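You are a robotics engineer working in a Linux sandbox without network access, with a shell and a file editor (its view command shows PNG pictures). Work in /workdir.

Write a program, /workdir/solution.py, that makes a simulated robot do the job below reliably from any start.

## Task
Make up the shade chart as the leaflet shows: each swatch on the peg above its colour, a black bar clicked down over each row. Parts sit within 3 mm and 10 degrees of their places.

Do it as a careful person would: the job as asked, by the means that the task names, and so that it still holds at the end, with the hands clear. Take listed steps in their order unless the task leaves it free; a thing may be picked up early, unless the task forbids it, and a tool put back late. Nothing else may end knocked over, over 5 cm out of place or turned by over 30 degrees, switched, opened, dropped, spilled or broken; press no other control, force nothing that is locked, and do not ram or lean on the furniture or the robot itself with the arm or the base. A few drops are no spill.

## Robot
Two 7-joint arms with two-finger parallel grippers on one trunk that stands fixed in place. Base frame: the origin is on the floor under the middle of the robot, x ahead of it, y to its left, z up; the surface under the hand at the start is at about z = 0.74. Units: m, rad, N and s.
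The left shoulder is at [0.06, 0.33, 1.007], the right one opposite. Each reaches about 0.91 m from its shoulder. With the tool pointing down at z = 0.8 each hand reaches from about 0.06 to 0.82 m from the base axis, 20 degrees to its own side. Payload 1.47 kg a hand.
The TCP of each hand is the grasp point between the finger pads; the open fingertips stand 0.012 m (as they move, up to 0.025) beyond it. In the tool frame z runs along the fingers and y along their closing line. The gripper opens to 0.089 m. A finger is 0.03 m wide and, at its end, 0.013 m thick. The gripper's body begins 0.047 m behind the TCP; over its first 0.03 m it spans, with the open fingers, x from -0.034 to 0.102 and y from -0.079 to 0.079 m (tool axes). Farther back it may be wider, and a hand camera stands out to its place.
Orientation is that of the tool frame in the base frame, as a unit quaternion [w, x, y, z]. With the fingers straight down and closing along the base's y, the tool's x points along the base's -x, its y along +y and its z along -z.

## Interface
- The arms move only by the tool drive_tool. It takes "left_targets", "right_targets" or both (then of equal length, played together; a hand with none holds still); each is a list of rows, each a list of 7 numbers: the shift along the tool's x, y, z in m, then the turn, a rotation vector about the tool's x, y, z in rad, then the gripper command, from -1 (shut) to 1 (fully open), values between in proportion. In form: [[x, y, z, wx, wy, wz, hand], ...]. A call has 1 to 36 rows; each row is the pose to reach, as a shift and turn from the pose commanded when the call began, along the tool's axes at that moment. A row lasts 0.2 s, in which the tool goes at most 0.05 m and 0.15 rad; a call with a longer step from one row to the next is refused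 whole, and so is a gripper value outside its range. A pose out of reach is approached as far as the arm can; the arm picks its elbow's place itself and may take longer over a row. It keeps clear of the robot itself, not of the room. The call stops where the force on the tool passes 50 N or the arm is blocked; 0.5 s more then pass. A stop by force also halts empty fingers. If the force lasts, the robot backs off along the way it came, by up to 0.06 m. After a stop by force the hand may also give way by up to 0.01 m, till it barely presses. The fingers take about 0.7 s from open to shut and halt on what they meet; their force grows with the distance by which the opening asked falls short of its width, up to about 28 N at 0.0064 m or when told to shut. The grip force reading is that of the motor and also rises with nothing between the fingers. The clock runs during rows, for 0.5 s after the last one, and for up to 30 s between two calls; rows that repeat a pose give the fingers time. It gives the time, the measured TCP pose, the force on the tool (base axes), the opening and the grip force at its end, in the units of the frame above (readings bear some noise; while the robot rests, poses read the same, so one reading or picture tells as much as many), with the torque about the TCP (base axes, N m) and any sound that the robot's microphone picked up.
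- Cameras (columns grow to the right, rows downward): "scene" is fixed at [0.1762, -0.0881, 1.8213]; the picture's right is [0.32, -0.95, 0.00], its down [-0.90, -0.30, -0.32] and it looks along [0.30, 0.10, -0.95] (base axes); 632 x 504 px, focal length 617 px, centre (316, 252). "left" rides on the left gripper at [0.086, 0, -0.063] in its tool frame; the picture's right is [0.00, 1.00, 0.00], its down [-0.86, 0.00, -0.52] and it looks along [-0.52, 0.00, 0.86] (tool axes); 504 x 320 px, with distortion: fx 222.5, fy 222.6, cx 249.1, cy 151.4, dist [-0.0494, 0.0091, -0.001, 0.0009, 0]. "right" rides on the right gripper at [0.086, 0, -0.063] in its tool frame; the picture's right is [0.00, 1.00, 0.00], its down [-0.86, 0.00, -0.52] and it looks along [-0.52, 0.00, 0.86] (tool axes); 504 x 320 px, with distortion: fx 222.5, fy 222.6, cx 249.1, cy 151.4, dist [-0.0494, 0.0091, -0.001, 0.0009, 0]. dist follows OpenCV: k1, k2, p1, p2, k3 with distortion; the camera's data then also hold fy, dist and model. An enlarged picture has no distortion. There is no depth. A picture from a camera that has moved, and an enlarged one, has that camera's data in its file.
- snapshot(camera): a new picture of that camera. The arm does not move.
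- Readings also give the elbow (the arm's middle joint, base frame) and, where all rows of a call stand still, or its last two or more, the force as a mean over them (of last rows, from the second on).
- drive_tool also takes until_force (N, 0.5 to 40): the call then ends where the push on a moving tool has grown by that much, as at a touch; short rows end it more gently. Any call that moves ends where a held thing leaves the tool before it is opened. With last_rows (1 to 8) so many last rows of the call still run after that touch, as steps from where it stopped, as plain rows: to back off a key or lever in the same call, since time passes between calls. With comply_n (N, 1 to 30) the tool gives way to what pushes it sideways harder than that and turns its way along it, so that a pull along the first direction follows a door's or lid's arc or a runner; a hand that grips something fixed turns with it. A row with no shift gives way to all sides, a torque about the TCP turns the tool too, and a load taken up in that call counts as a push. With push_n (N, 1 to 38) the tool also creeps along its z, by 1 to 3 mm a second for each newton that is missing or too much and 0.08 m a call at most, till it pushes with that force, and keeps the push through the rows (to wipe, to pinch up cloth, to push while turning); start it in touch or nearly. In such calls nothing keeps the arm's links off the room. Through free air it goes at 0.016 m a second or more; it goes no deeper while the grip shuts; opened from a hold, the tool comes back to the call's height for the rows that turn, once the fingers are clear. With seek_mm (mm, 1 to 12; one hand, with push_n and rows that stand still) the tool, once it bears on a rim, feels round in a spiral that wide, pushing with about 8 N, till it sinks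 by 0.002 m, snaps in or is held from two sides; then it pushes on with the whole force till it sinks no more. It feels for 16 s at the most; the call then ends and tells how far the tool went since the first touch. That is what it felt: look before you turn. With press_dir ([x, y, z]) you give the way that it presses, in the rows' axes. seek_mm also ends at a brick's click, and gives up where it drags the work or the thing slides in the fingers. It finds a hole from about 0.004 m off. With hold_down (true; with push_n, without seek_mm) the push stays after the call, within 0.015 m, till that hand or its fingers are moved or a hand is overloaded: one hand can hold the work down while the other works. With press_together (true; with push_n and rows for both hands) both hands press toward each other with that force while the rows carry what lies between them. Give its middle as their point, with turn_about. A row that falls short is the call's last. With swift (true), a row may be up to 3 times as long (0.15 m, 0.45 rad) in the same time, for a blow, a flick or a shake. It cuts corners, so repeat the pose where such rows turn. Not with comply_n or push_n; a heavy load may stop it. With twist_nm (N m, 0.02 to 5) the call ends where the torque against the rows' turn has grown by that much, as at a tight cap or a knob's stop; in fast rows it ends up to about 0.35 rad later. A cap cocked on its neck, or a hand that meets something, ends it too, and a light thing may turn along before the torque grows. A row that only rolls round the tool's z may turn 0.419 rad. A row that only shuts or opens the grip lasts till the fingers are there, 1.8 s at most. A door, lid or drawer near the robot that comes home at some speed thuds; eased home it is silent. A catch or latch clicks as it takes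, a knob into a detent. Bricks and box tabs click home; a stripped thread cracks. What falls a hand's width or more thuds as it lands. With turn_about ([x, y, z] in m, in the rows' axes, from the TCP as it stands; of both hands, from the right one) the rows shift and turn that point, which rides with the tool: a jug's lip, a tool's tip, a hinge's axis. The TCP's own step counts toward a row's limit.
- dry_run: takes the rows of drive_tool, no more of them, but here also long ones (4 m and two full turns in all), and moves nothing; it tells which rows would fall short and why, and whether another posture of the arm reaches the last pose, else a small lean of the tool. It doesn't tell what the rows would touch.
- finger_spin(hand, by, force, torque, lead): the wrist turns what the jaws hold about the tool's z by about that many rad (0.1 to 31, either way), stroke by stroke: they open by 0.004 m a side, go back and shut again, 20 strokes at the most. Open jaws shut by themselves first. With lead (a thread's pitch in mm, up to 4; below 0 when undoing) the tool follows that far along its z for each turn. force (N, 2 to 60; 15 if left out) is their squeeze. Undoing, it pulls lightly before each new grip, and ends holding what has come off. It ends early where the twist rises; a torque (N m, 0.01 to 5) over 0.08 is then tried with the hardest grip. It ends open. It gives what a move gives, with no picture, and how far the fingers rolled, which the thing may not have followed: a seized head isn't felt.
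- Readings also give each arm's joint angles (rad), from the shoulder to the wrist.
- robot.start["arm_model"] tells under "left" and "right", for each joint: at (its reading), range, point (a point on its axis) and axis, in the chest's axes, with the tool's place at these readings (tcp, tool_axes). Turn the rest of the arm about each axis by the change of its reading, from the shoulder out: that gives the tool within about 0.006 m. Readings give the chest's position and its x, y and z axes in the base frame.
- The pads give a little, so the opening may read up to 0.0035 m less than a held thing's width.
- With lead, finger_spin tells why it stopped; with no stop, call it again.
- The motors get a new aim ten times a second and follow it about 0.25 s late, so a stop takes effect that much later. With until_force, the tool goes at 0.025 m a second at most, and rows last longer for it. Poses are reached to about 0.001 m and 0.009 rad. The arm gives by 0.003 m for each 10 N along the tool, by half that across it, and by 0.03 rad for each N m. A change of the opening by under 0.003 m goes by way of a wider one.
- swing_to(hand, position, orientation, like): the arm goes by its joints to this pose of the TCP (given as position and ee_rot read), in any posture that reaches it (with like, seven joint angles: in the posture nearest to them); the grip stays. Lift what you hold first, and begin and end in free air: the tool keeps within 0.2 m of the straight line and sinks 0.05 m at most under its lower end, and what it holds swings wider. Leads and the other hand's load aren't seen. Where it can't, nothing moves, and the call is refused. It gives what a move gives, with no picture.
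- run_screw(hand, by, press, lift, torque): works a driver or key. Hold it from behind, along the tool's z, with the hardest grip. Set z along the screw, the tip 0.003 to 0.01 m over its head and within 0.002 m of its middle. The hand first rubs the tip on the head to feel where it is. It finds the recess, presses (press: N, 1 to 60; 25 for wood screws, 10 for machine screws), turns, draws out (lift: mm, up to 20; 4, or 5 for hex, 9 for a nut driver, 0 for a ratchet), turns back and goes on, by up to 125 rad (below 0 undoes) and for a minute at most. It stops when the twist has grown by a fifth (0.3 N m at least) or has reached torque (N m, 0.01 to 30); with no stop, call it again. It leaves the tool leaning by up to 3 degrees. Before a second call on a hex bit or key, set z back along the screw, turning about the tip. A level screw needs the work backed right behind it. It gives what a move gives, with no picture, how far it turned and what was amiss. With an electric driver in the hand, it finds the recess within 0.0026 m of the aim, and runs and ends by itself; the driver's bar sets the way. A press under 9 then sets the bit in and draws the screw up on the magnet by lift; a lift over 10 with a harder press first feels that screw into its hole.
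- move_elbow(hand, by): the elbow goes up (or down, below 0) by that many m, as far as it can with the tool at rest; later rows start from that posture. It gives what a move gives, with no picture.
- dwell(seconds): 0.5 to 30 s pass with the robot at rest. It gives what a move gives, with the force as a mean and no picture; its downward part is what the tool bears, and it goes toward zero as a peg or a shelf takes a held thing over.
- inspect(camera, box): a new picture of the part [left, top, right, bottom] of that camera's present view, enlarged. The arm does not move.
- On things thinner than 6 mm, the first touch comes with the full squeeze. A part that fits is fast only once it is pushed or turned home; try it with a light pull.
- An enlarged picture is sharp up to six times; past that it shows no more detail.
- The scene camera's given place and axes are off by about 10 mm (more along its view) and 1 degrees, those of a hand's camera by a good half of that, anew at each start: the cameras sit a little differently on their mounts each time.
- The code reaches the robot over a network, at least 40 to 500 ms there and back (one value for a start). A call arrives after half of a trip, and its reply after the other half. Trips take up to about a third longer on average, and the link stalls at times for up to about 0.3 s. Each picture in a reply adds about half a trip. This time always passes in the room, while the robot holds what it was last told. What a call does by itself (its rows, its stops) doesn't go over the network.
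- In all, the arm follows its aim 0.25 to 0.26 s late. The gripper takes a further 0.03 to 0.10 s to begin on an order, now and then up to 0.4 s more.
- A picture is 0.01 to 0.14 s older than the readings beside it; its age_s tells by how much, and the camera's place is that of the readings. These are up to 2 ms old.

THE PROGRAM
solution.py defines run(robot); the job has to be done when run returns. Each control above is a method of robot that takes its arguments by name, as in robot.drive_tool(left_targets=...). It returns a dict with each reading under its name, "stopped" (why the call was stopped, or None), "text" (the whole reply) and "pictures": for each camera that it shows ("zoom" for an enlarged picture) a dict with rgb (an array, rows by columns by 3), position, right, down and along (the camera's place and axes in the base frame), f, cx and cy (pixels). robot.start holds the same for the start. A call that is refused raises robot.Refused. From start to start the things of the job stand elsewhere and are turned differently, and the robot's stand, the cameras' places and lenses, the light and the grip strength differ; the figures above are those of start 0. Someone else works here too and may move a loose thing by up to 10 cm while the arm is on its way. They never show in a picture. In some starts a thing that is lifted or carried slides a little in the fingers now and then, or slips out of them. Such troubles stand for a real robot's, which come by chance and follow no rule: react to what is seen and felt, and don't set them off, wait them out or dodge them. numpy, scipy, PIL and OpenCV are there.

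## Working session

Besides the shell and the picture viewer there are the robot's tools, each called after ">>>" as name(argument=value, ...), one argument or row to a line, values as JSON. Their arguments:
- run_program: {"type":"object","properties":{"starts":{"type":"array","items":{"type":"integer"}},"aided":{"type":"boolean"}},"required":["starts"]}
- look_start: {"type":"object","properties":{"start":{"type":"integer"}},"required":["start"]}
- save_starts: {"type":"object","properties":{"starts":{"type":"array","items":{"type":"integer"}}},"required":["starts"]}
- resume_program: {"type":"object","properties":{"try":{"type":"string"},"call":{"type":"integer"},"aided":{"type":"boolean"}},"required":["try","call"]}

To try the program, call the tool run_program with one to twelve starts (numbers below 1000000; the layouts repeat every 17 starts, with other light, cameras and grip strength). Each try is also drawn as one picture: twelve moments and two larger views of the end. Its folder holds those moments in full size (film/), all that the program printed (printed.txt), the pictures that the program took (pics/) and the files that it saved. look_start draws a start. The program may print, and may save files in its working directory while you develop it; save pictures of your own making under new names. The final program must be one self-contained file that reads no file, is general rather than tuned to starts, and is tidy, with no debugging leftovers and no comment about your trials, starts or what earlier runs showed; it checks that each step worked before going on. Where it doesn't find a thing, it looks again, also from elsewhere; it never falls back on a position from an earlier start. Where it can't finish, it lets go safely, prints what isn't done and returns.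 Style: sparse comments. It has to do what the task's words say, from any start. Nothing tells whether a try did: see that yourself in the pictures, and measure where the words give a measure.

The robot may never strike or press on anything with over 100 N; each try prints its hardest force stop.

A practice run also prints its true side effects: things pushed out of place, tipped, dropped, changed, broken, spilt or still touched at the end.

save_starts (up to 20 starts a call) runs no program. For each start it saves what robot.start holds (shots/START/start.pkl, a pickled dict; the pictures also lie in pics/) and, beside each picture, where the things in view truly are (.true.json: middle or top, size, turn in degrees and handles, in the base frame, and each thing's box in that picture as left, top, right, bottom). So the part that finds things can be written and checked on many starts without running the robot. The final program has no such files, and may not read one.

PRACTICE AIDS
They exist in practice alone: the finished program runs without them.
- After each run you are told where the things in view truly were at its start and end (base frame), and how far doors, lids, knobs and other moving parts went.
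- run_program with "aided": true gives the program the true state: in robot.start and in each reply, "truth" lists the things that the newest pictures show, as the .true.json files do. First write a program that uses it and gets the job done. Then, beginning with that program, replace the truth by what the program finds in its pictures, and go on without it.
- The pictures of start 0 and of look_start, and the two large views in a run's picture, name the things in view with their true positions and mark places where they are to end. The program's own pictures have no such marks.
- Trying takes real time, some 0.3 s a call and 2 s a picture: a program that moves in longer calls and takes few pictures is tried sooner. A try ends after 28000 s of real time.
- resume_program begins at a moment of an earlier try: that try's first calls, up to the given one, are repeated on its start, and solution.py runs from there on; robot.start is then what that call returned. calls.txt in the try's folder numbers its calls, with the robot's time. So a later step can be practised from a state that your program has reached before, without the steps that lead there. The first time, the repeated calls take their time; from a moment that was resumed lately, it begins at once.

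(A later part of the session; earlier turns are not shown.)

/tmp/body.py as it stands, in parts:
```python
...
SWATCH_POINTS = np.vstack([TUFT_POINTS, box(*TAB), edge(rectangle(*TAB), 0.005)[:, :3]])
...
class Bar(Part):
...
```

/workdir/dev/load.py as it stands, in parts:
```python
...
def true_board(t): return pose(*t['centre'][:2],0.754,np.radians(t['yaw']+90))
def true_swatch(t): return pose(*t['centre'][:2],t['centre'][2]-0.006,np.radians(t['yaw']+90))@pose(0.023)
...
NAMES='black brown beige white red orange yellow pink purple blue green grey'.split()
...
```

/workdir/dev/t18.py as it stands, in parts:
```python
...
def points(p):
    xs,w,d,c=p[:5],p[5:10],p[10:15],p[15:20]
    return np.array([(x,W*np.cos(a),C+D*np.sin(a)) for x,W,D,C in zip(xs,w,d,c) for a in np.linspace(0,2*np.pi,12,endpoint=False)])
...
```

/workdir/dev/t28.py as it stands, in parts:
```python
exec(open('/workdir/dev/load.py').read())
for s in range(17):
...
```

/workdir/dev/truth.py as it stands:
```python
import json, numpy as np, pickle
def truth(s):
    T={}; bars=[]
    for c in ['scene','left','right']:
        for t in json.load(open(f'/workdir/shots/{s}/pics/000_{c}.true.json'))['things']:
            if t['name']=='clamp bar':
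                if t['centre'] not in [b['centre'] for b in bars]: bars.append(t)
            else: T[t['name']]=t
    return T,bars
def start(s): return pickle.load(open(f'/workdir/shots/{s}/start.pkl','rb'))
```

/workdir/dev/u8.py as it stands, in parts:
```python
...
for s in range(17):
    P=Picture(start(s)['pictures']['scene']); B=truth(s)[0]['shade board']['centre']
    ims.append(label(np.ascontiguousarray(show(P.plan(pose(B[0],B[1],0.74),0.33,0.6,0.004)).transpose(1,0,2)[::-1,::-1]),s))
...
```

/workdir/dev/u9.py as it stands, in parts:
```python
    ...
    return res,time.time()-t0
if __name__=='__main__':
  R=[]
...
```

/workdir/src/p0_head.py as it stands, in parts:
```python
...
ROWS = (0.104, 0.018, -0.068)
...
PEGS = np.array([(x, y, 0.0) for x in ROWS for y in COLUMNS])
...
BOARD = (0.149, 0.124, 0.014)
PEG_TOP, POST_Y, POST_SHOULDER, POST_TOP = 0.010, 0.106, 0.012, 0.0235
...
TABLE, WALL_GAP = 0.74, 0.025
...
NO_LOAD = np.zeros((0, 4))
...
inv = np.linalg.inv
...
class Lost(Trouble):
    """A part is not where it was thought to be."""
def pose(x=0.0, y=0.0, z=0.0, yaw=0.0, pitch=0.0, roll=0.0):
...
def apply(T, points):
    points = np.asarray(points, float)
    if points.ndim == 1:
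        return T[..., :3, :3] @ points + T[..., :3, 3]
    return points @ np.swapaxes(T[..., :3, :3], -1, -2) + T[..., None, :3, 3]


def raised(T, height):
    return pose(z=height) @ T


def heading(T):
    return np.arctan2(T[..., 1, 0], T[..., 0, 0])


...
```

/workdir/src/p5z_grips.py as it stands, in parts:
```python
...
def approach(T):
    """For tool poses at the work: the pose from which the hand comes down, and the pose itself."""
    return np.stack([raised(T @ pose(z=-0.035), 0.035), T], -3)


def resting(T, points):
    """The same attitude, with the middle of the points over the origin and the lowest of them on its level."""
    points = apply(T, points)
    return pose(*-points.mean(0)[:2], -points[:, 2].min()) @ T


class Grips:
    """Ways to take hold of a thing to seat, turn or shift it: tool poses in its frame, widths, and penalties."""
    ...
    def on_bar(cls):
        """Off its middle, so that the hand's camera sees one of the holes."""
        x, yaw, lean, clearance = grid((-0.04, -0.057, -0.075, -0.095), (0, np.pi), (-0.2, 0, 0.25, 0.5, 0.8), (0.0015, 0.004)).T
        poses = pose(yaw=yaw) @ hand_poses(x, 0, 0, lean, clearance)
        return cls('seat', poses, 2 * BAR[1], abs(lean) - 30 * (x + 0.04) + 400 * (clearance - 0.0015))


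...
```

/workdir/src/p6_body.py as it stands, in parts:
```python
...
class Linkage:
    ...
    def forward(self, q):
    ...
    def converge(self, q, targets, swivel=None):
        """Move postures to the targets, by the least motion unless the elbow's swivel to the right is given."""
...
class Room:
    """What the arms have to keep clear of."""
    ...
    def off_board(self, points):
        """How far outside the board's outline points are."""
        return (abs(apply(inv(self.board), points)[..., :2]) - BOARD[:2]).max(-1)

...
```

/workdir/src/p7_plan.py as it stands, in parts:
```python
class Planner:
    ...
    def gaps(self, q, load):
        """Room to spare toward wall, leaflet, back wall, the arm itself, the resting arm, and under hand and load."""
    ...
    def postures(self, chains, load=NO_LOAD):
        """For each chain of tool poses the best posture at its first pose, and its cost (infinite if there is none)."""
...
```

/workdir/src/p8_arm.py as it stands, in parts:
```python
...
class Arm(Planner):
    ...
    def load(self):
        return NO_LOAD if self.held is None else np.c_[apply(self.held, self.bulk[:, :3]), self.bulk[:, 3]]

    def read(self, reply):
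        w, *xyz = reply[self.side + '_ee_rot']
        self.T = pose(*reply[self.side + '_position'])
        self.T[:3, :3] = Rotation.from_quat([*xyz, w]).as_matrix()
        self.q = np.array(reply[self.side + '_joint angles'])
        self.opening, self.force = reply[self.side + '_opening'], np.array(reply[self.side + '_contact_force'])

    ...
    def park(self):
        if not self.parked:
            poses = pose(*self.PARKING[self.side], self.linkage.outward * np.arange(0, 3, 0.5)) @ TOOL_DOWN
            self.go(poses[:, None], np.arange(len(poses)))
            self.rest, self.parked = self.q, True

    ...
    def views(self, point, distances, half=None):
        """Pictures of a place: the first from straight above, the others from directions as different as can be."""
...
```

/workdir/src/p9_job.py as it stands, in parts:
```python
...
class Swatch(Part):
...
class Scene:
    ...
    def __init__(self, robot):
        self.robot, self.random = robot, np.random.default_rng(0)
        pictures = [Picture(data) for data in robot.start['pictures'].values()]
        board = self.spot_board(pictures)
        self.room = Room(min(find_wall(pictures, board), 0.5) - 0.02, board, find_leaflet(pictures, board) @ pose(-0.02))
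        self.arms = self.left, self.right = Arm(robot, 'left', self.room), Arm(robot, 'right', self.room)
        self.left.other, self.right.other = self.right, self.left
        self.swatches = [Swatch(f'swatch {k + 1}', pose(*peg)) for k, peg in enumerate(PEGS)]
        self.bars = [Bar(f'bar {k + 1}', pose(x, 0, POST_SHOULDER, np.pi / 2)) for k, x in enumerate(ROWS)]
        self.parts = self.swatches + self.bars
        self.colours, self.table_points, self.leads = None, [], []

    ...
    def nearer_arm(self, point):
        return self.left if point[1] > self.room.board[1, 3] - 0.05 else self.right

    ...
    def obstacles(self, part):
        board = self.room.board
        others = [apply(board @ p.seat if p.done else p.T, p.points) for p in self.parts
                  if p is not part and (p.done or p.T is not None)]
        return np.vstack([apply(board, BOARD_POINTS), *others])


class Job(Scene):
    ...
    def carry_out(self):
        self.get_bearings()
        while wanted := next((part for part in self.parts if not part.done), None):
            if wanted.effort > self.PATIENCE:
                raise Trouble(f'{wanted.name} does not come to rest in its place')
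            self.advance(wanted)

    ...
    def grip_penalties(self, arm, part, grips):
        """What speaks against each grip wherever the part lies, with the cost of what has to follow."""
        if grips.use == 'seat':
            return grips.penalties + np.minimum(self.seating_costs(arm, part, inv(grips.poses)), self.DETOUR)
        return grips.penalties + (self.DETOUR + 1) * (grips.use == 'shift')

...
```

```bash
cd /workdir/dev; export OPENBLAS_NUM_THREADS=1; cat > fake.py <<'E'
exec(open('/workdir/dev/load.py').read())
ROOMS=pickle.load(open('/workdir/dev/rooms.pkl','rb'))
class R:
    Refused=KeyError
    def __init__(s,k): s.start=start(k)
OUT=[]
class FArm(Arm):
    def swing(s,q): s.q=q; s.T=s.linkage.forward(q[None])[0][0]; s.parked=False; s.n=getattr(s,'n',0)+1
    def slide(s,T,**k):
        q,g=s.linkage.converge(s.q[None],T[None]); s.q=q[0]; s.T=T; s.parked=False
        gp=s.gaps(q,NO_LOAD)[1][0]+s.MARGINS
        if not g[0] or gp[:5].min()<0.005: OUT.append(f'slide bad {g} {gp.round(3)}')
        return False
    def grip(s,w):
        s.width=s.opening=w
        if w==0: s.opening=s.expect
    def descend(s,T,h,f):
        s.force=np.zeros(3); s.slide(raised(T,0.02)); s.slide(T); s.heard='snap snap'; return 0
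    def look(s,p=None): return None
class FJob(Job):
    def __init__(s,k,drops=0,seed=0):
        s.robot=R(k); s.random=np.random.default_rng(seed); t,bars=truth(k); s.tried=[]
        s.room=Room(ROOMS[k][1]+float(0),true_board(t['shade board']),ROOMS[k][0])
        s.arms=s.left,s.right=FArm(s.robot,'left',s.room),FArm(s.robot,'right',s.room); s.left.other,s.right.other=s.right,s.left
        s.swatches=[Swatch(f'swatch {k + 1}', pose(*peg)) for k, peg in enumerate(PEGS)]
        s.bars=[Bar(f'bar {k + 1}', pose(x, 0, POST_SHOULDER, np.pi / 2)) for k, x in enumerate(ROWS)]
        s.parts=s.swatches+s.bars; s.leads=[]; s.drops=drops
        for p,n in zip(s.swatches,NAMES): p.real=true_swatch(t[n+' swatch']); p.real[2,3]=TABLE
        for p,b in zip(s.bars,s.random.permutation(bars)): p.real=pose(*b['centre'],np.radians(b['yaw']))@pose(z=-0.0045)
        for p in s.parts: p.match=lambda pic,T:T
        s.table_points=[apply(p.real,SWATCH_POINTS) for p in s.swatches]
    def get_bearings(s):
        s.left.park(); s.right.park()
    def survey(s,part):
        for p in (s.bars if isinstance(part,Bar) else s.swatches):
            if not p.done: p.T=p.real
    def examine(s,p):
        m=apply(p.T,p.points.mean(0)); s.nearer_arm(m).views(m,[0.18]*3,0.045)
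    def board_stays(s,a,p): return True
    def measure_hold(s,a,p): pass
    def choose_grip(s,part,to_seat):
        arm,grips,pen,plays=super().choose_grip(part,to_seat)
        c=pen+arm.postures(approach(part.T@grips.poses))[1]; k=c.argmin(); arm.expect=grips.widths[k]
        OUT.append(f"{part.name[0]}{part.name.split()[1]}{arm.side[0].upper()}{'' if grips.use=='seat' else '-'+grips.use}:{c[k]:.1f}"+('' if plays[k]>0.01 else f'/p{plays[k]*1000:.0f}'))
        return arm,grips,pen,plays
    def put_on(s,arm,part):
        if s.random.random()<s.drops:
            for _ in range(200):
                B=s.room.board; xy=apply(B,(s.random.uniform(-.17,.17),s.random.uniform(-.15,.2),0))[:2]
                T=pose(*xy,TABLE+BOARD[2]*(s.room.off_board(np.r_[xy,0.75])<0),s.random.uniform(0,7))
                if isinstance(part,Swatch) and s.random.random()<0.6: T=T@resting(pose(pitch=-0.14)@TURNED_OVER,part.points)
                P=apply(T,part.points); O=s.obstacles(part)
                if cdist(P[:,:2],O[:,:2]).min()>0.004: break
            else: T=raised(T,0.013)
            part.real=T; arm.held=None; OUT.append('DROP'+'f'*int(T[2,2]<0)); raise Lost('slip')
        super().put_on(arm,part)
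    def set_down(s,arm,part):
        place=super().set_down(arm,part)
        part.real=pose(*place[:2,3],TABLE,heading(place))@(pose() if place[2,2]>0 else resting(pose(pitch=-0.14)@TURNED_OVER,part.points)@pose(-0.025))
        OUT.append('down'); return place
    def let_go(s,part):
        e=sys.exception()
        if str(e)!='slip': OUT.append(f'[{e}]')
        super().let_go(part)
if __name__=='__main__':
    drops=float(sys.argv[1])
    for k in map(int,sys.argv[2:]):
        OUT.clear(); t0=time.time(); j=FJob(k,drops,k)
        try: j.carry_out()
        except Trouble as e: OUT.append(f'FAILED {e}')
        print(k,'%.0fs'%(time.time()-t0),'swings',sum(getattr(a,'n',0) for a in j.arms),' '.join(OUT),flush=True)
E
python -c "
import pickle;print({k:round(float(v[1]),3) for k,v in pickle.load(open('rooms.pkl','rb')).items()})"; grep -h "wall" ../runs/01[1268]*/debug.txt | grep leaflet | awk '{print $4}' | tr '\n' ' '
(python fake.py 0 0 1 2 3 4 5 6 7 > /tmp/a.txt 2>&1 &); python fake.py 0 8 9 10 11 12 13 14 15 16; sleep 5; cat /tmp/a.txt
```

```text
{0: 0.479, 1: 0.523, 2: 0.543, 3: 0.601, 4: 0.509, 5: 0.477, 6: 0.551, 7: 0.553, 8: 0.515, 9: 0.501, 10: 0.557, 11: 0.495, 12: 0.493, 13: 0.503, 14: 0.495, 15: 0.495, 16: 0.501}
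0.494 0.500 0.544 0.544 0.498 0.494 0.498 0.544 0.544 0.595 0.494 0.548 0.500 0.498 0.498 0.498 0.594 8 84s swings 114 s1L-shift:8.9 down s1R:0.7 s2L:6.0 down s2R:0.6 s3R:6.0 down s3R:0.7 s4L:6.9 down s4R:0.5 s5L:0.3 s6L:0.6 s7L:6.1 down s7R:0.1 s8R:0.1 s9L:0.0 s10L:6.5 down s10L:0.1 s11L:6.2 down s11L:0.2 s12L:0.5 b1R:3.6 [the right arm cannot get there] b1R:4.0 [the right arm cannot get there] b1R:4.0 [the right arm cannot get there] b1R:4.5 [the right arm cannot get there] b1R:4.7 [the right arm cannot get there] b1R:4.7 [the right arm cannot get there] b1R:5.1 [the right arm cannot get there] b1R:5.6 [the right arm cannot get there] b1R:6.0 [the right arm cannot get there] FAILED bar 1 does not come to rest in its place
9 43s swings 71 s1L:0.7 s2L:0.7 s3R:0.1 s4L-shift:7.6 down s4R:0.1 s5R:0.3 s6L:0.2 s7L:6.1 down s7L:0.3 s8L:6.0 down s8R:0.0 s9L:0.0 s10L-shift:9.4 down s10L:0.0 slide bad [False] [0.121 0.332 0.523 0.387 0.226 0.057 0.048] s11L:0.0 s12L:0.2 b1R:0.7 b2R:0.0 b3R:0.0
10 45s swings 52 s1L:0.1 s2L:0.2 s3L:0.4 s4L:1.0 s5L:1.4 s6L:0.0 s7L:0.0 s8L-shift:9.3 down s8L:0.1 s9L:0.0 s10L:0.0 s11L-shift:7.8 down s11L:0.0 s12L:0.2 b1R:0.3 b2R:0.0 b3R:1.7
11 39s swings 57 s1L:0.2 slide bad [ True] [0.005 0.358 0.538 0.202 0.56  0.057 0.071] s2R:0.0 s3R-shift:8.6 down s3R:0.0 s4R:0.9 s5L:0.2 s6L:0.0 s7L:0.1 s8L:0.8 s9L:0.1 s10L:0.6 s11L:0.6 s12L:0.0 b1R:0.0 b2R:0.0 b3R:0.0
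12 37s swings 55 s1R:0.0 s2L:0.1 s3L:0.1 slide bad [ True] [-0.033  0.358  0.564  0.211  0.426  0.057  0.072] s4L:0.2 s5L-shift:8.1 down s5L:0.0 s6L:0.0 s7L:0.0 s8L:0.0 s9L:0.0 s10L:0.0 slide bad [ True] [-0.045  0.303  0.512  0.214  0.56   0.057  0.072] s11R:0.9 s12L:0.4 b1R:0.0 b2R:0.0 b3R:0.0
13 33s swings 53 s1L:0.4 s2L:0.6 s3L:0.6 s4L:0.9 s5L:0.0 s6L:0.1 s7L:0.1 s8L-shift:9.7 down s8L:0.2 s9L:0.0 s10L:0.2 s11L-shift:7.9 down s11L:0.0 s12L:0.0 b1R:0.0 b2R:0.0 b3R:0.0
14 25s swings 53 s1R:0.0 s2R:0.0 s3L-shift:9.2 down s3L:0.0 s4L:0.0 s5L:0.4 s6L:0.2 s7R:0.8 slide bad [False] [0.53  0.197 0.337 0.181 0.327 0.057 0.054] s8R:0.0 s9R:0.0 s10R:0.0 s11R:0.0 s12R:0.2 b1R:0.1 b2R:0.0 b3R:0.1
15 24s swings 46 s1L:0.2 s2L:0.1 s3L:0.2 s4R:0.1 s5L:0.0 s6L:0.0 s7L:0.1 s8L:0.1 s9L:0.0 s10L:0.0 s11L:0.5 s12L:0.0 b1R:0.0 b2R:0.0 b3R:0.0
16 26s swings 47 s1L:0.0 s2L:0.4 s3L:0.0 s4L:0.1 s5L:0.1 s6L:0.0 s7L:0.0 s8L:0.0 s9L:0.0 s10L:0.0 s11L:0.0 s12L:0.1 b1R:0.0 b2R:0.0 b3R:0.0
0 33s swings 51 s1L:0.0 s2L:0.0 s3L:0.2 s4L:0.4 s5L:0.0 s6L:0.3 slide bad [ True] [-0.04   0.249  0.449  0.214  0.56   0.057  0.072] s7L:0.0 s8L-shift:8.9 down s8L:0.0 s9L:0.0 s10L:0.1 s11L:0.2 s12L:0.0 b1R:0.0 b2R:0.0 b3R:0.0
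1 29s swings 48 s1L:0.3 s2L:0.0 s3L:0.4 s4L:0.0 s5L:0.2 s6L:0.2 s7L:0.0 s8L:0.8 s9R:0.1 s10L:0.4 s11L:6.2 down s11L:0.2 s12L:0.2 b1L:0.1 b2R:0.0 b3R:0.2
2 33s swings 49 s1L:0.0 s2L:0.1 s3L:0.2 s4L:6.1 down s4R:0.0 s5L:0.0 s6L:0.3 s7L:0.0 s8L:0.0 s9L:0.0 s10L:0.2 s11L:0.0 s12L:0.0 b1R:0.0 b2R:0.0 b3R:0.0
3 22s swings 45 s1L:0.1 s2L:0.2 s3L:0.0 s4L:0.0 s5L:0.1 s6L:0.2 s7L:0.1 s8L:0.0 s9L:0.1 s10L:0.1 s11L:0.1 s12L:0.0 b1R:0.0 b2R:0.0 b3R:0.0
4 37s swings 50 s1L:0.2 s2L-shift:8.6 down s2L:0.4 s3R:0.1 s4L:0.9 s5L:0.4 s6L:0.1 s7L:0.1 s8L:0.7 s9L:0.0 s10L:0.1 s11L:0.0 s12L:0.0 b1R:0.1 b2R:0.0 b3R:0.0
5 36s swings 45 s1L:0.4 s2L:0.0 s3L:0.0 s4L:0.2 s5L:0.0 s6L:0.0 s7L:0.0 s8L:0.1 s9L-shift:9.0 down s9L:0.2 s10L:0.3 s11L:0.0 s12L:0.0 b1R:0.0 b2R:0.0 b3R:0.0
6 30s swings 44 s1L:0.1 s2L:0.0 s3L:0.1 s4L:0.8/p4 s5L:0.1 s6L:0.0 s7L:1.5 s8L:0.0 s9L:0.1 s10L:0.1 s11L:0.9 s12L:0.1 b1L:0.1 b2R:0.0 b3R:0.0
7 31s swings 42 s1L:0.1 s2L:0.0 s3R:0.2 s4L:0.2 s5L:0.0 s6L:0.0 s7L:0.0 s8L:0.0 s9L:0.1 s10L:0.8 s11L:0.4 s12L:0.1 b1R:0.0 b2R:12.3/p4 b3R:0.0
```

```bash
cd /workdir/dev; export OPENBLAS_NUM_THREADS=1; cat > u17.py <<'E'
from fake import *
import fake
old=FArm.slide
def slide(s,T,**k):
    q0,T0=s.q,s.T; n=len(OUT); old(s,T)
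    hist.append((q0,s.q))
    if len(OUT)>n:
        print(OUT[-1]); print(np.array([h[0] for h in hist[-4:]]+[s.q]).round(2))
        q=hist[-4][0][None]; Ts=[s.linkage.forward(h[1][None])[0][0] for h in hist[-4:]]; a=s.linkage.forward(q)[0][0]
        for b in Ts:
            for u in np.linspace(0,1,15)[1:]:
                M=b.copy(); M[:3,3]=a[:3,3]*(1-u)+u*b[:3,3]; q,g=s.linkage.converge(q,M[None])
            a=b; print('  fine',q[0].round(2),g,(s.gaps(q,NO_LOAD)[1][0,0]+0.012).round(3))
FArm.slide=slide
for k in (0,12,14):
    hist=[]; FJob(k,0,k).carry_out()
j=FJob(8,0,8); j.get_bearings(); b=j.bars[0]; G=Grips.on_bar()
print(j.room.board[:3,3],j.room.leaflet[:3,3],heading(j.room.leaflet))
for arm in j.arms:
    for k in np.argsort(j.grip_penalties(arm,b,G))[:3]:
        held=inv(G.poses[k]); arm.held,arm.bulk=held,b.bulk
        ch=approach(j.room.board@b.seat@b.entries@inv(held))
        print(arm.side,held[:3,3].round(3),arm.postures(ch)[1].round(1),arm.postures(ch,arm.load)[1].round(1)); arm.held=None
E
python u17.py
```

```text
slide bad [ True] [-0.04   0.249  0.449  0.214  0.56   0.057  0.072]
[[-1.43 -0.31  1.33  2.53  0.46  0.74  2.9 ]
 [-2.01 -0.18  1.94  2.57  0.33  0.53  3.  ]
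 [-2.15 -0.26  2.1   2.56  0.5   0.5   2.89]
 [-2.01 -0.18  1.94  2.57  0.33  0.53  3.01]
 [-2.11  0.2   1.98  2.54 -0.28  0.7   3.46]]
  fine [-1.92 -0.25  1.85  2.56  0.46  0.56  2.91] [ True] 0.023
  fine [-2.07 -0.31  2.03  2.55  0.59  0.52  2.82] [ True] 0.023
  fine [-1.92 -0.25  1.85  2.56  0.46  0.56  2.91] [ True] 0.023
  fine [-1.42 -0.29  1.31  2.53  0.43  0.73  2.92] [ True] 0.022
slide bad [ True] [-0.033  0.358  0.564  0.211  0.426  0.057  0.072]
[[-0.57 -0.33  1.16  2.58  0.25  0.8  -1.16]
 [-0.95 -0.11  1.53  2.63 -0.02  0.6  -0.95]
 [-1.46 -0.13  2.04  2.64 -0.    0.53 -0.95]
 [-1.35  0.02  1.9   2.63 -0.24  0.62 -0.78]
 [-1.33  0.39  1.91  2.55 -0.62  0.92 -0.49]]
  fine [-0.95 -0.12  1.53  2.63  0.    0.6  -0.96] [ True] 0.101
  fine [-1.29 -0.2   1.9   2.64  0.14  0.53 -1.06] [ True] 0.113
  fine [-0.95 -0.11  1.52  2.63 -0.03  0.6  -0.94] [ True] 0.096
  fine [-0.55 -0.32  1.14  2.58  0.24  0.8  -1.15] [ True] 0.113
slide bad [ True] [-0.045  0.303  0.512  0.214  0.56   0.057  0.072]
[[-1.39 -0.32  1.32  2.54  0.46  0.74  2.29]
 [-1.98 -0.17  1.93  2.58  0.31  0.53  2.41]
 [-2.12 -0.26  2.1   2.57  0.49  0.49  2.28]
 [-1.98 -0.17  1.93  2.58  0.32  0.53  2.4 ]
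 [-1.99  0.26  1.88  2.54 -0.39  0.72  2.93]]
  fine [-1.88 -0.24  1.84  2.57  0.45  0.55  2.31] [ True] 0.045
  fine [-2.04 -0.3   2.03  2.56  0.57  0.52  2.22] [ True] 0.05
  fine [-1.88 -0.24  1.84  2.57  0.44  0.55  2.31] [ True] 0.045
  fine [-1.37 -0.3   1.3   2.54  0.43  0.73  2.31] [ True] 0.045
slide bad [False] [0.53  0.197 0.337 0.181 0.327 0.057 0.054]
[[ 2.68 -0.29 -2.19  2.5  -1.37  0.4   1.71]
 [ 2.62 -0.19 -2.11  2.53 -1.2   0.36  1.57]
 [ 2.69 -0.29 -2.19  2.5  -1.37  0.4   1.71]
 [ 2.62 -0.19 -2.12  2.53 -1.19  0.36  1.57]
 [ 2.79  0.18 -2.18  2.66 -0.31  0.33  0.91]]
  fine [ 2.61 -0.19 -2.11  2.53 -1.2   0.36  1.57] [ True] 0.523
  fine [ 2.68 -0.29 -2.19  2.5  -1.37  0.4   1.71] [ True] 0.523
  fine [ 2.61 -0.19 -2.11  2.53 -1.2   0.36  1.57] [ True] 0.523
  fine [ 2.78  0.19 -2.17  2.66 -0.29  0.33  0.9 ] [False] 0.53
[ 0.726 -0.091  0.754] [ 0.9031 -0.0689  0.74  ] -0.12630426796369293
left [-0.04   0.     0.027] [inf inf inf inf inf inf inf inf inf inf inf inf inf inf inf inf inf inf] [inf inf inf inf inf inf inf inf inf inf inf inf inf inf inf inf inf inf]
left [-0.04  -0.     0.027] [inf inf inf inf inf inf inf inf inf inf inf inf inf inf inf inf inf inf] [inf inf inf inf inf inf inf inf inf inf inf inf inf inf inf inf inf inf]
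left [-0.034 -0.     0.037] [inf inf inf inf inf inf inf inf inf inf inf inf inf inf inf inf inf inf] [inf inf inf inf inf inf inf inf inf inf inf inf inf inf inf inf inf inf]
right [-0.034  0.     0.037] [inf inf inf inf inf 0.2 inf 0.  inf inf inf inf inf inf inf inf inf inf] [inf inf inf inf inf 0.2 inf 0.  inf inf inf inf inf inf inf inf inf inf]
right [-0.034 -0.     0.037] [inf inf inf inf inf inf inf inf inf inf inf inf inf inf inf 0.2 inf 0. ] [inf inf inf inf inf inf inf inf inf inf inf inf inf inf inf 0.2 inf 0. ]
right [-0.04   0.     0.027] [inf inf inf inf inf inf inf 0.2 inf inf inf inf inf inf inf inf inf inf] [inf inf inf inf inf inf inf 0.2 inf inf inf inf inf inf inf inf inf inf]
```

```bash
cd /workdir && wc -l src/*.py && cat src/p0_head.py src/p1_picture.py src/p2_board.py src/p3_fit.py
```

```text
   92 src/p0_head.py
   83 src/p1_picture.py
   46 src/p2_board.py
  126 src/p3_fit.py
   29 src/p4_room.py
  184 src/p5_parts.py
   85 src/p5z_grips.py
  109 src/p6_body.py
   68 src/p7_plan.py
  166 src/p8_arm.py
  487 src/p9_job.py
 1475 total
"""Make up the shade chart: swatches onto their pegs row by row, then a bar clicked down over each row."""
import contextlib
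import itertools

import cv2
import numpy as np
from scipy.ndimage import gaussian_filter1d
from scipy.optimize import linear_sum_assignment
from scipy.spatial import ConvexHull, KDTree
from scipy.spatial.distance import cdist
from scipy.spatial.transform import Rotation

# Board frame: origin in the middle of the sheet, x up the page, y to its left.
ROWS = (0.104, 0.018, -0.068)
COLUMNS = (0.069, 0.023, -0.023, -0.069)
PEGS = np.array([(x, y, 0.0) for x in ROWS for y in COLUMNS])
DOTS = PEGS - (0.035, 0, 0)
LABELS = np.vstack([PEGS - (0.064, 0, 0), [(0.130, y, 0) for y in (0.055, 0.0, -0.055)]])
DOT = (0.0167, 0.0107)
SHEET = (0.145, 0.120)
BOARD = (0.149, 0.124, 0.014)
PEG_TOP, POST_Y, POST_SHOULDER, POST_TOP = 0.010, 0.106, 0.012, 0.0235
# Swatch frame: origin under the middle of the tab, the tuft along -x. Bar frame: under its middle, x along it.
TAB = (0.010, 0.008, 0.012)
SLOT = (0.005, 0.0025)
TUFT = ((-0.010, -0.0215, -0.0383, -0.0504, -0.0565), (0.0063, 0.0106, 0.0134, 0.0101, 0.0046),
        (0.005, 0.005, 0.0046, 0.0028, 0.0005))
BAR = (0.115, 0.007, 0.009)
HOLE = 0.0035
# Leaflet frame: origin in the middle of its foot, x to its back.
LEAFLET_WIDTH, LEAFLET_LENGTH, LEAFLET_LEAN = 0.42, 0.297, np.radians(60)
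TABLE, WALL_GAP = 0.74, 0.025
# Tool frame.
FULL_OPEN, TIP, PAD, FINGER, FINGER_LINK = 0.089, 0.025, 0.015, 0.013, 0.055
CAMERA, CAMERA_TILT = np.array([0.086, 0, -0.063]), 0.544
TOOL_DOWN = np.diag([-1.0, 1.0, -1.0, 1.0])
NO_LOAD = np.zeros((0, 4))
ANY, LIGHTER, DARKER = (0, 0, 0), (1 / 3,) * 3, (-1 / 3,) * 3

inv = np.linalg.inv
norm = np.linalg.norm


class Trouble(Exception):
    """A step did not work out; the caller may try it another way."""


class NoWay(Trouble):
    """The arm cannot get to where it is wanted."""


class Lost(Trouble):
    """A part is not where it was thought to be."""


def pose(x=0.0, y=0.0, z=0.0, yaw=0.0, pitch=0.0, roll=0.0):
    x, y, z, yaw, pitch, roll = np.broadcast_arrays(x, y, z, yaw, pitch, roll)
    T = np.zeros(x.shape + (4, 4))
    angles = np.stack([yaw, pitch, roll], -1).reshape(-1, 3)
    T[..., :3, :3] = Rotation.from_euler('ZYX', angles).as_matrix().reshape(x.shape + (3, 3))
    T[..., :, 3] = np.stack([x, y, z, np.ones(x.shape)], -1)
    return T


def apply(T, points):
    points = np.asarray(points, float)
    if points.ndim == 1:
        return T[..., :3, :3] @ points + T[..., :3, 3]
    return points @ np.swapaxes(T[..., :3, :3], -1, -2) + T[..., None, :3, 3]


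def raised(T, height):
    return pose(z=height) @ T


def heading(T):
    return np.arctan2(T[..., 1, 0], T[..., 0, 0])


def difference(A, B):
    """Distance and angle between two poses."""
    return norm(A[:3, 3] - B[:3, 3]), Rotation.from_matrix(A[:3, :3].T @ B[:3, :3]).magnitude()


def grid(*axes):
    return np.array(list(itertools.product(*axes)), float)


def score(finding):
    return finding[1]


class Picture:
    """A picture with its camera; mount is the camera's shift and turn from its nominal place."""

    def __init__(self, data, mount=(0,) * 6):
        self.data = data
        self.log = np.log(data['rgb'].astype(np.float32) + 8)
        self.remount(mount)

    def remount(self, mount):
        axes = np.array([self.data[k] for k in ('right', 'down', 'along')]).T
        self.origin = self.data['position'] + axes @ mount[:3]
        self.axes = axes @ Rotation.from_rotvec(mount[3:]).as_matrix()
        return self

    def project(self, points):
        d, c = (points - self.origin) @ self.axes, self.data
        depth = np.maximum(d[..., 2], 1e-3)
        x, y = np.clip(d[..., 0] / depth, -1.6, 1.6), np.clip(d[..., 1] / depth, -1.6, 1.6)
        if c.get('dist') is not None:
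            k1, k2, p1, p2, k3 = c['dist']
            r = x * x + y * y
            x, y = x * k + 2 * p1 * x * y + p2 * (r + 2 * x * x), y * k + p1 * (r + 2 * y * y) + 2 * p2 * x * y
        return np.stack([x * c['f'] + c['cx'] - 0.5, y * c.get('fy', c['f']) + c['cy'] - 0.5], -1)

    def sample(self, points):
        """Log colours at points in the room; NaN outside the picture."""
        uv = self.project(points).astype(np.float32)
        flat = uv.reshape(-1, uv.shape[-2], 2)
        colours = cv2.remap(self.log, flat, None, cv2.INTER_LINEAR, borderValue=(np.nan,) * 3)
        return colours.reshape(uv.shape[:-1] + (3,))

    def hide(self, points):
        """Blank out what a convex body covers."""
        cv2.fillConvexPoly(self.log, cv2.convexHull(self.project(points).round().astype(np.int32)), (np.nan,) * 3)

    def plan(self, frame, half_x, half_y, step):
        """The frame's xy plane seen from above, its x along the columns and its y along the rows."""
        nx, ny = round(half_x / step), round(half_y / step)
        x, y = np.meshgrid(np.arange(-nx, nx + 1) * step, np.arange(-ny, ny + 1) * step)
        return self.sample(apply(frame, np.stack([x, y, 0 * x], -1)))

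    def pixel(self, point):
        """The size of a pixel at a point."""
        return max((point - self.origin) @ self.axes[:, 2], 0.01) / self.data['f']


def blur(image, sigma):
    """Gaussian blur that ignores NaN."""
    seen = np.isfinite(image).astype(np.float32)
    total = cv2.GaussianBlur(np.nan_to_num(image).astype(np.float32), (0, 0), sigma)
    return total / np.maximum(cv2.GaussianBlur(seen, (0, 0), sigma), 1e-3)


def turned(template, angle):
    middle = (template.shape[1] - 1) / 2, (template.shape[0] - 1) / 2
    return cv2.warpAffine(template, cv2.getRotationMatrix2D(middle, -np.degrees(angle), 1), template.shape[1::-1])


def correlate(image, template):
    return cv2.filter2D(image, -1, template, borderType=cv2.BORDER_CONSTANT)


def best_turn(respond, angles):
    """For each pixel the best response over the angles, and that angle."""
    best = respond(angles[0])
    which = np.full(best.shape, angles[0])
    for angle in angles[1:]:
        response = respond(angle)
        which[response > best] = angle
        best = np.maximum(best, response)
    return best, which


def peaks(response, radius, least):
    top = (response >= cv2.dilate(response, np.ones((2 * radius + 1,) * 2))) & (response > least)
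    return sorted(zip(*np.nonzero(top)), key=lambda at: -response[at])


def at_pixel(frame, shape, step, row, column, yaw):
    return frame @ pose((column - shape[1] // 2) * step, (row - shape[0] // 2) * step, 0, yaw)


def board_print(step, half_x, half_y):
    """How dark the board is from above: rim, dots, pegs and lettering."""
    nx, ny = round(half_x / step), round(half_y / step)
    x, y = np.meshgrid(np.arange(-nx, nx + 1) * step, np.arange(-ny, ny + 1) * step)
    dark = np.where((abs(x) > SHEET[0]) | (abs(y) > SHEET[1]), 0.3, 0.0)
    dark[(dark > 0) & (abs(x) < BOARD[0] + 0.001) & (abs(y) < BOARD[1] + 0.001)] = 1
    for dot, peg in zip(DOTS, PEGS):
        radius = np.hypot((x - dot[0]) / DOT[0], (y - dot[1]) / DOT[1])
        dark += np.clip((1 - radius) * 0.013 / step + 0.5, 0, 1)
        dark += (abs(x - peg[0]) < 0.006) & (abs(y - peg[1]) < 0.004)
    for label in LABELS:
        dark += 0.3 * ((abs(x - label[0]) < 0.004) & (abs(y - label[1]) < 0.02))
    return dark.astype(np.float32)


def board_guesses(picture, near, reach, turn):
    """The poses within a reach and a turn of a pose at which the picture looks most like the board, with their scores."""
    step, margin = 0.003, 50
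    frame = pose(*near[:3, 3])
    dark = -picture.plan(frame, reach + margin * step, reach + margin * step, step).min(-1)
    relief = np.nan_to_num(np.tanh((dark - blur(dark, 4)) / 0.3))
    model = board_print(step, 0.21, 0.21)
    model = blur(model, 0.8) - blur(model, 4)
    best, yaw = best_turn(lambda a: correlate(relief, turned(model, a))[margin:-margin, margin:-margin],
                          heading(near) + np.arange(-turn, turn, 0.05))
    return [(at_pixel(frame, best.shape, step, *at, yaw[at]), best[at]) for at in peaks(best, 5, -np.inf)[:4]]


def find_board(picture, model, near, reach, turn):
    """The print repeats itself, so several guesses are fitted and the best is kept."""
    doubt = (0.003, 0.003, 0.005, 0.02, 0.008, 0.008)
    return max((fit([picture], model, loose(T), doubt, 0.003) for T, _ in board_guesses(picture, near, reach, turn)), key=score)


def board_model(swatches=(), bars=()):
    """The edges that the board shows with swatches on these pegs and bars over these rows."""
    parts = [edge(rectangle(*SHEET, 0), 0.005, LIGHTER)]
    for k in range(len(PEGS)):
        if k not in swatches:
            parts.append(edge(ring(DOTS[k], *DOT, 20), 0.005, DARKER))
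        elif k // len(COLUMNS) not in bars:
            parts.append(edge(PEGS[k] + rectangle(*SLOT, TAB[2]), 0.005, DARKER))
    shape = np.vstack(parts)
    return lambda eye: shape


def edge(corners, spacing, tint=ANY, weight=1.0, normal=(0, 0, 1)):
    """Samples along a polyline that runs anticlockwise round a face: place, outward direction, tint and weight.

    The tint is the direction in colour in which the face differs from what is beside it.
    """
    rows = []
    for a, b in itertools.pairwise(np.array(corners, float)):
        out = np.cross(b - a, normal)
        n = max(1, round(norm(out) / spacing))
        rows += [[*(a + (b - a) * (k + 0.5) / n), *out / norm(out), *tint, weight * norm(out) / n] for k in range(n)]
    return np.array(rows)


def rectangle(half_x, half_y, z):
    return [(half_x, -half_y, z), (half_x, half_y, z), (-half_x, half_y, z), (-half_x, -half_y, z), (half_x, -half_y, z)]


def ring(middle, half_x, half_y, corners):
    turn = np.linspace(0, 2 * np.pi, corners + 1)
    return np.c_[half_x * np.cos(turn), half_y * np.sin(turn), 0 * turn] + middle


def silhouette(points, eye, spacing, tint=ANY, weight=1.0):
    """Samples along the outline of a convex body as seen from eye."""
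    view = eye - points.mean(0)
    view /= norm(view)
    right = np.cross((0.6, 0.8, 0), view)
    rays = points - eye
    hull = ConvexHull(np.c_[rays @ right, rays @ np.cross(view, right)] / -(rays @ view)[:, None]).vertices
    return edge(points[[*hull, hull[0]]], spacing, tint, weight, view)


def contrast(step, shape):
    tint = shape[:, 6:9]
    return np.where(tint.any(1), (step * tint).sum(-1), norm(step, axis=-1) / 1.7)


def edge_score(picture, shape, poses, gap=0.0):
    """For each pose, how clearly the picture shows the shape's edges there (up to 1)."""
    across = shape[:, 3:6] * max(gap, 1.1 * picture.pixel(np.reshape(poses, (-1, 4, 4))[0, :3, 3]))
    step = picture.sample(apply(poses, shape[:, :3] - across)) - picture.sample(apply(poses, shape[:, :3] + across))
    strength = np.nan_to_num(contrast(step, shape))
    return strength / (abs(strength) + 0.15) @ shape[:, 9] / shape[:, 9].sum()


def search(pictures, model, place, spread, gap, rounds=6, samples=200):
    """The arguments of place(), within about spread of zero, that lay the model best on the pictures' edges."""
    random = np.random.default_rng(0)
    spread = np.array(spread, float)
    best, scatter = np.zeros(len(spread)), np.diag(spread ** 2)
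    for k in range(rounds):
        trials = np.vstack([best, random.multivariate_normal(best, scatter, samples * (1 if k else 4))])
        trials = np.clip(trials, -3 * spread, 3 * spread)
        poses = place(*trials.T)
        scores = np.mean([edge_score(p, model(apply(inv(poses[0]), p.origin)), poses, gap * 0.7 ** k) for p in pictures], 0)
        top = trials[np.argsort(0.002 * ((trials / spread) ** 2).sum(1) - scores)[:samples // 12]]
        best = top[0]
        scatter = (top - best).T @ (top - best) / len(top) + np.diag((0.15 * 0.7 ** k * spread) ** 2)
    return best, scores.max()


class Sighting:
    """The pixels at which a picture shows the edges of a model that lies near a pose."""

    def __init__(self, picture, model, T, reach):
        shape = model(apply(inv(T), picture.origin))
        offsets = np.linspace(-1.5, 1.5, 37)[:, None, None] * max(reach, 3 * picture.pixel(T[:3, 3]))
        points = apply(T, shape[:, :3] + offsets * shape[:, 3:6])
        colours = picture.sample(points)
        seen = np.isfinite(colours).all((0, 2))
        self.picture, self.expected = picture, shape[seen, 9].sum()
        self.coverage = self.expected / shape[:, 9].sum()
        colours = np.exp(np.nan_to_num(colours))
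        slope = contrast(-gaussian_filter1d(colours / colours.mean(0), 2.5, axis=0, order=1), shape)
        best = 6 + slope[6:-6].argmax(0)
        index = np.arange(len(shape))
        before, peak, after = (slope[best + k, index] for k in (-1, 0, 1))
        found = seen & (peak > 0.006) & (peak > before) & (peak > after)
        shift = (before - after)[found] / (2 * (before - 2 * peak + after)[found])
        near, far = (picture.project(points[best + k, index])[found] for k in (0, 1))
        self.pixels = near + shift[:, None] * (far - near)
        self.points = shape[found, :3]
        along = picture.project(apply(T, self.points + 1e-4 * np.cross(shape[found, 3:6], apply(inv(T), picture.origin) - self.points)))
        along -= picture.project(apply(T, self.points))
        self.normals = along[:, ::-1] * (1, -1) / norm(along, axis=1)[:, None]
        self.weights = shape[found, 9]

    def misses(self, T):
        """How far the model at a pose is from each edge, in units of the blur and the model's own error."""
        unit = 0.35 + 0.00015 / self.picture.pixel(T[:3, 3])
        return ((self.picture.project(apply(T, self.points)) - self.pixels) * self.normals).sum(1) / unit

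    def agreement(self, T):
        return self.weights @ (abs(self.misses(T)) < 2) / max(self.expected, 1e-6)


def adjust(misses, x, spread, softness=(4, 2, 1, 1, 1)):
    """Robust least squares, with a pull toward zero."""
    spread = np.array(spread, float)
    for scale in softness:
        miss = misses(x)
        slopes = np.array([(misses(x + 0.01 * step) - miss) / 0.01 for step in np.diag(spread)])
        weighted = slopes / (1 + (miss / scale) ** 2)
        x = x - spread * np.linalg.solve(weighted @ slopes.T + 2 * np.eye(len(x)), weighted @ miss + 2 * x / spread)
    return x


def fit(pictures, model, place, spread, gap):
    """The pose, of those that place() gives, at which the pictures show the model, and the share of its edges found."""
    x, _ = search(pictures, model, place, spread, gap)
    for reach in (0.0012, 0.0006):
        sightings = [Sighting(picture, model, place(*x), reach) for picture in pictures]
        x = adjust(lambda x: np.concatenate([s.misses(place(*x)) for s in sightings]), x, spread)
    T = place(*x)
    return T, sum(s.agreement(T) * s.coverage for s in sightings) / max(sum(s.coverage for s in sightings), 0.3)


def lying(T):
    """The poses of a thing that is shifted and turned on its level."""
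    return lambda x, y, yaw: T @ pose(x, y, 0, yaw)


def loose(T):
    return lambda *shift: T @ pose(*shift)
```

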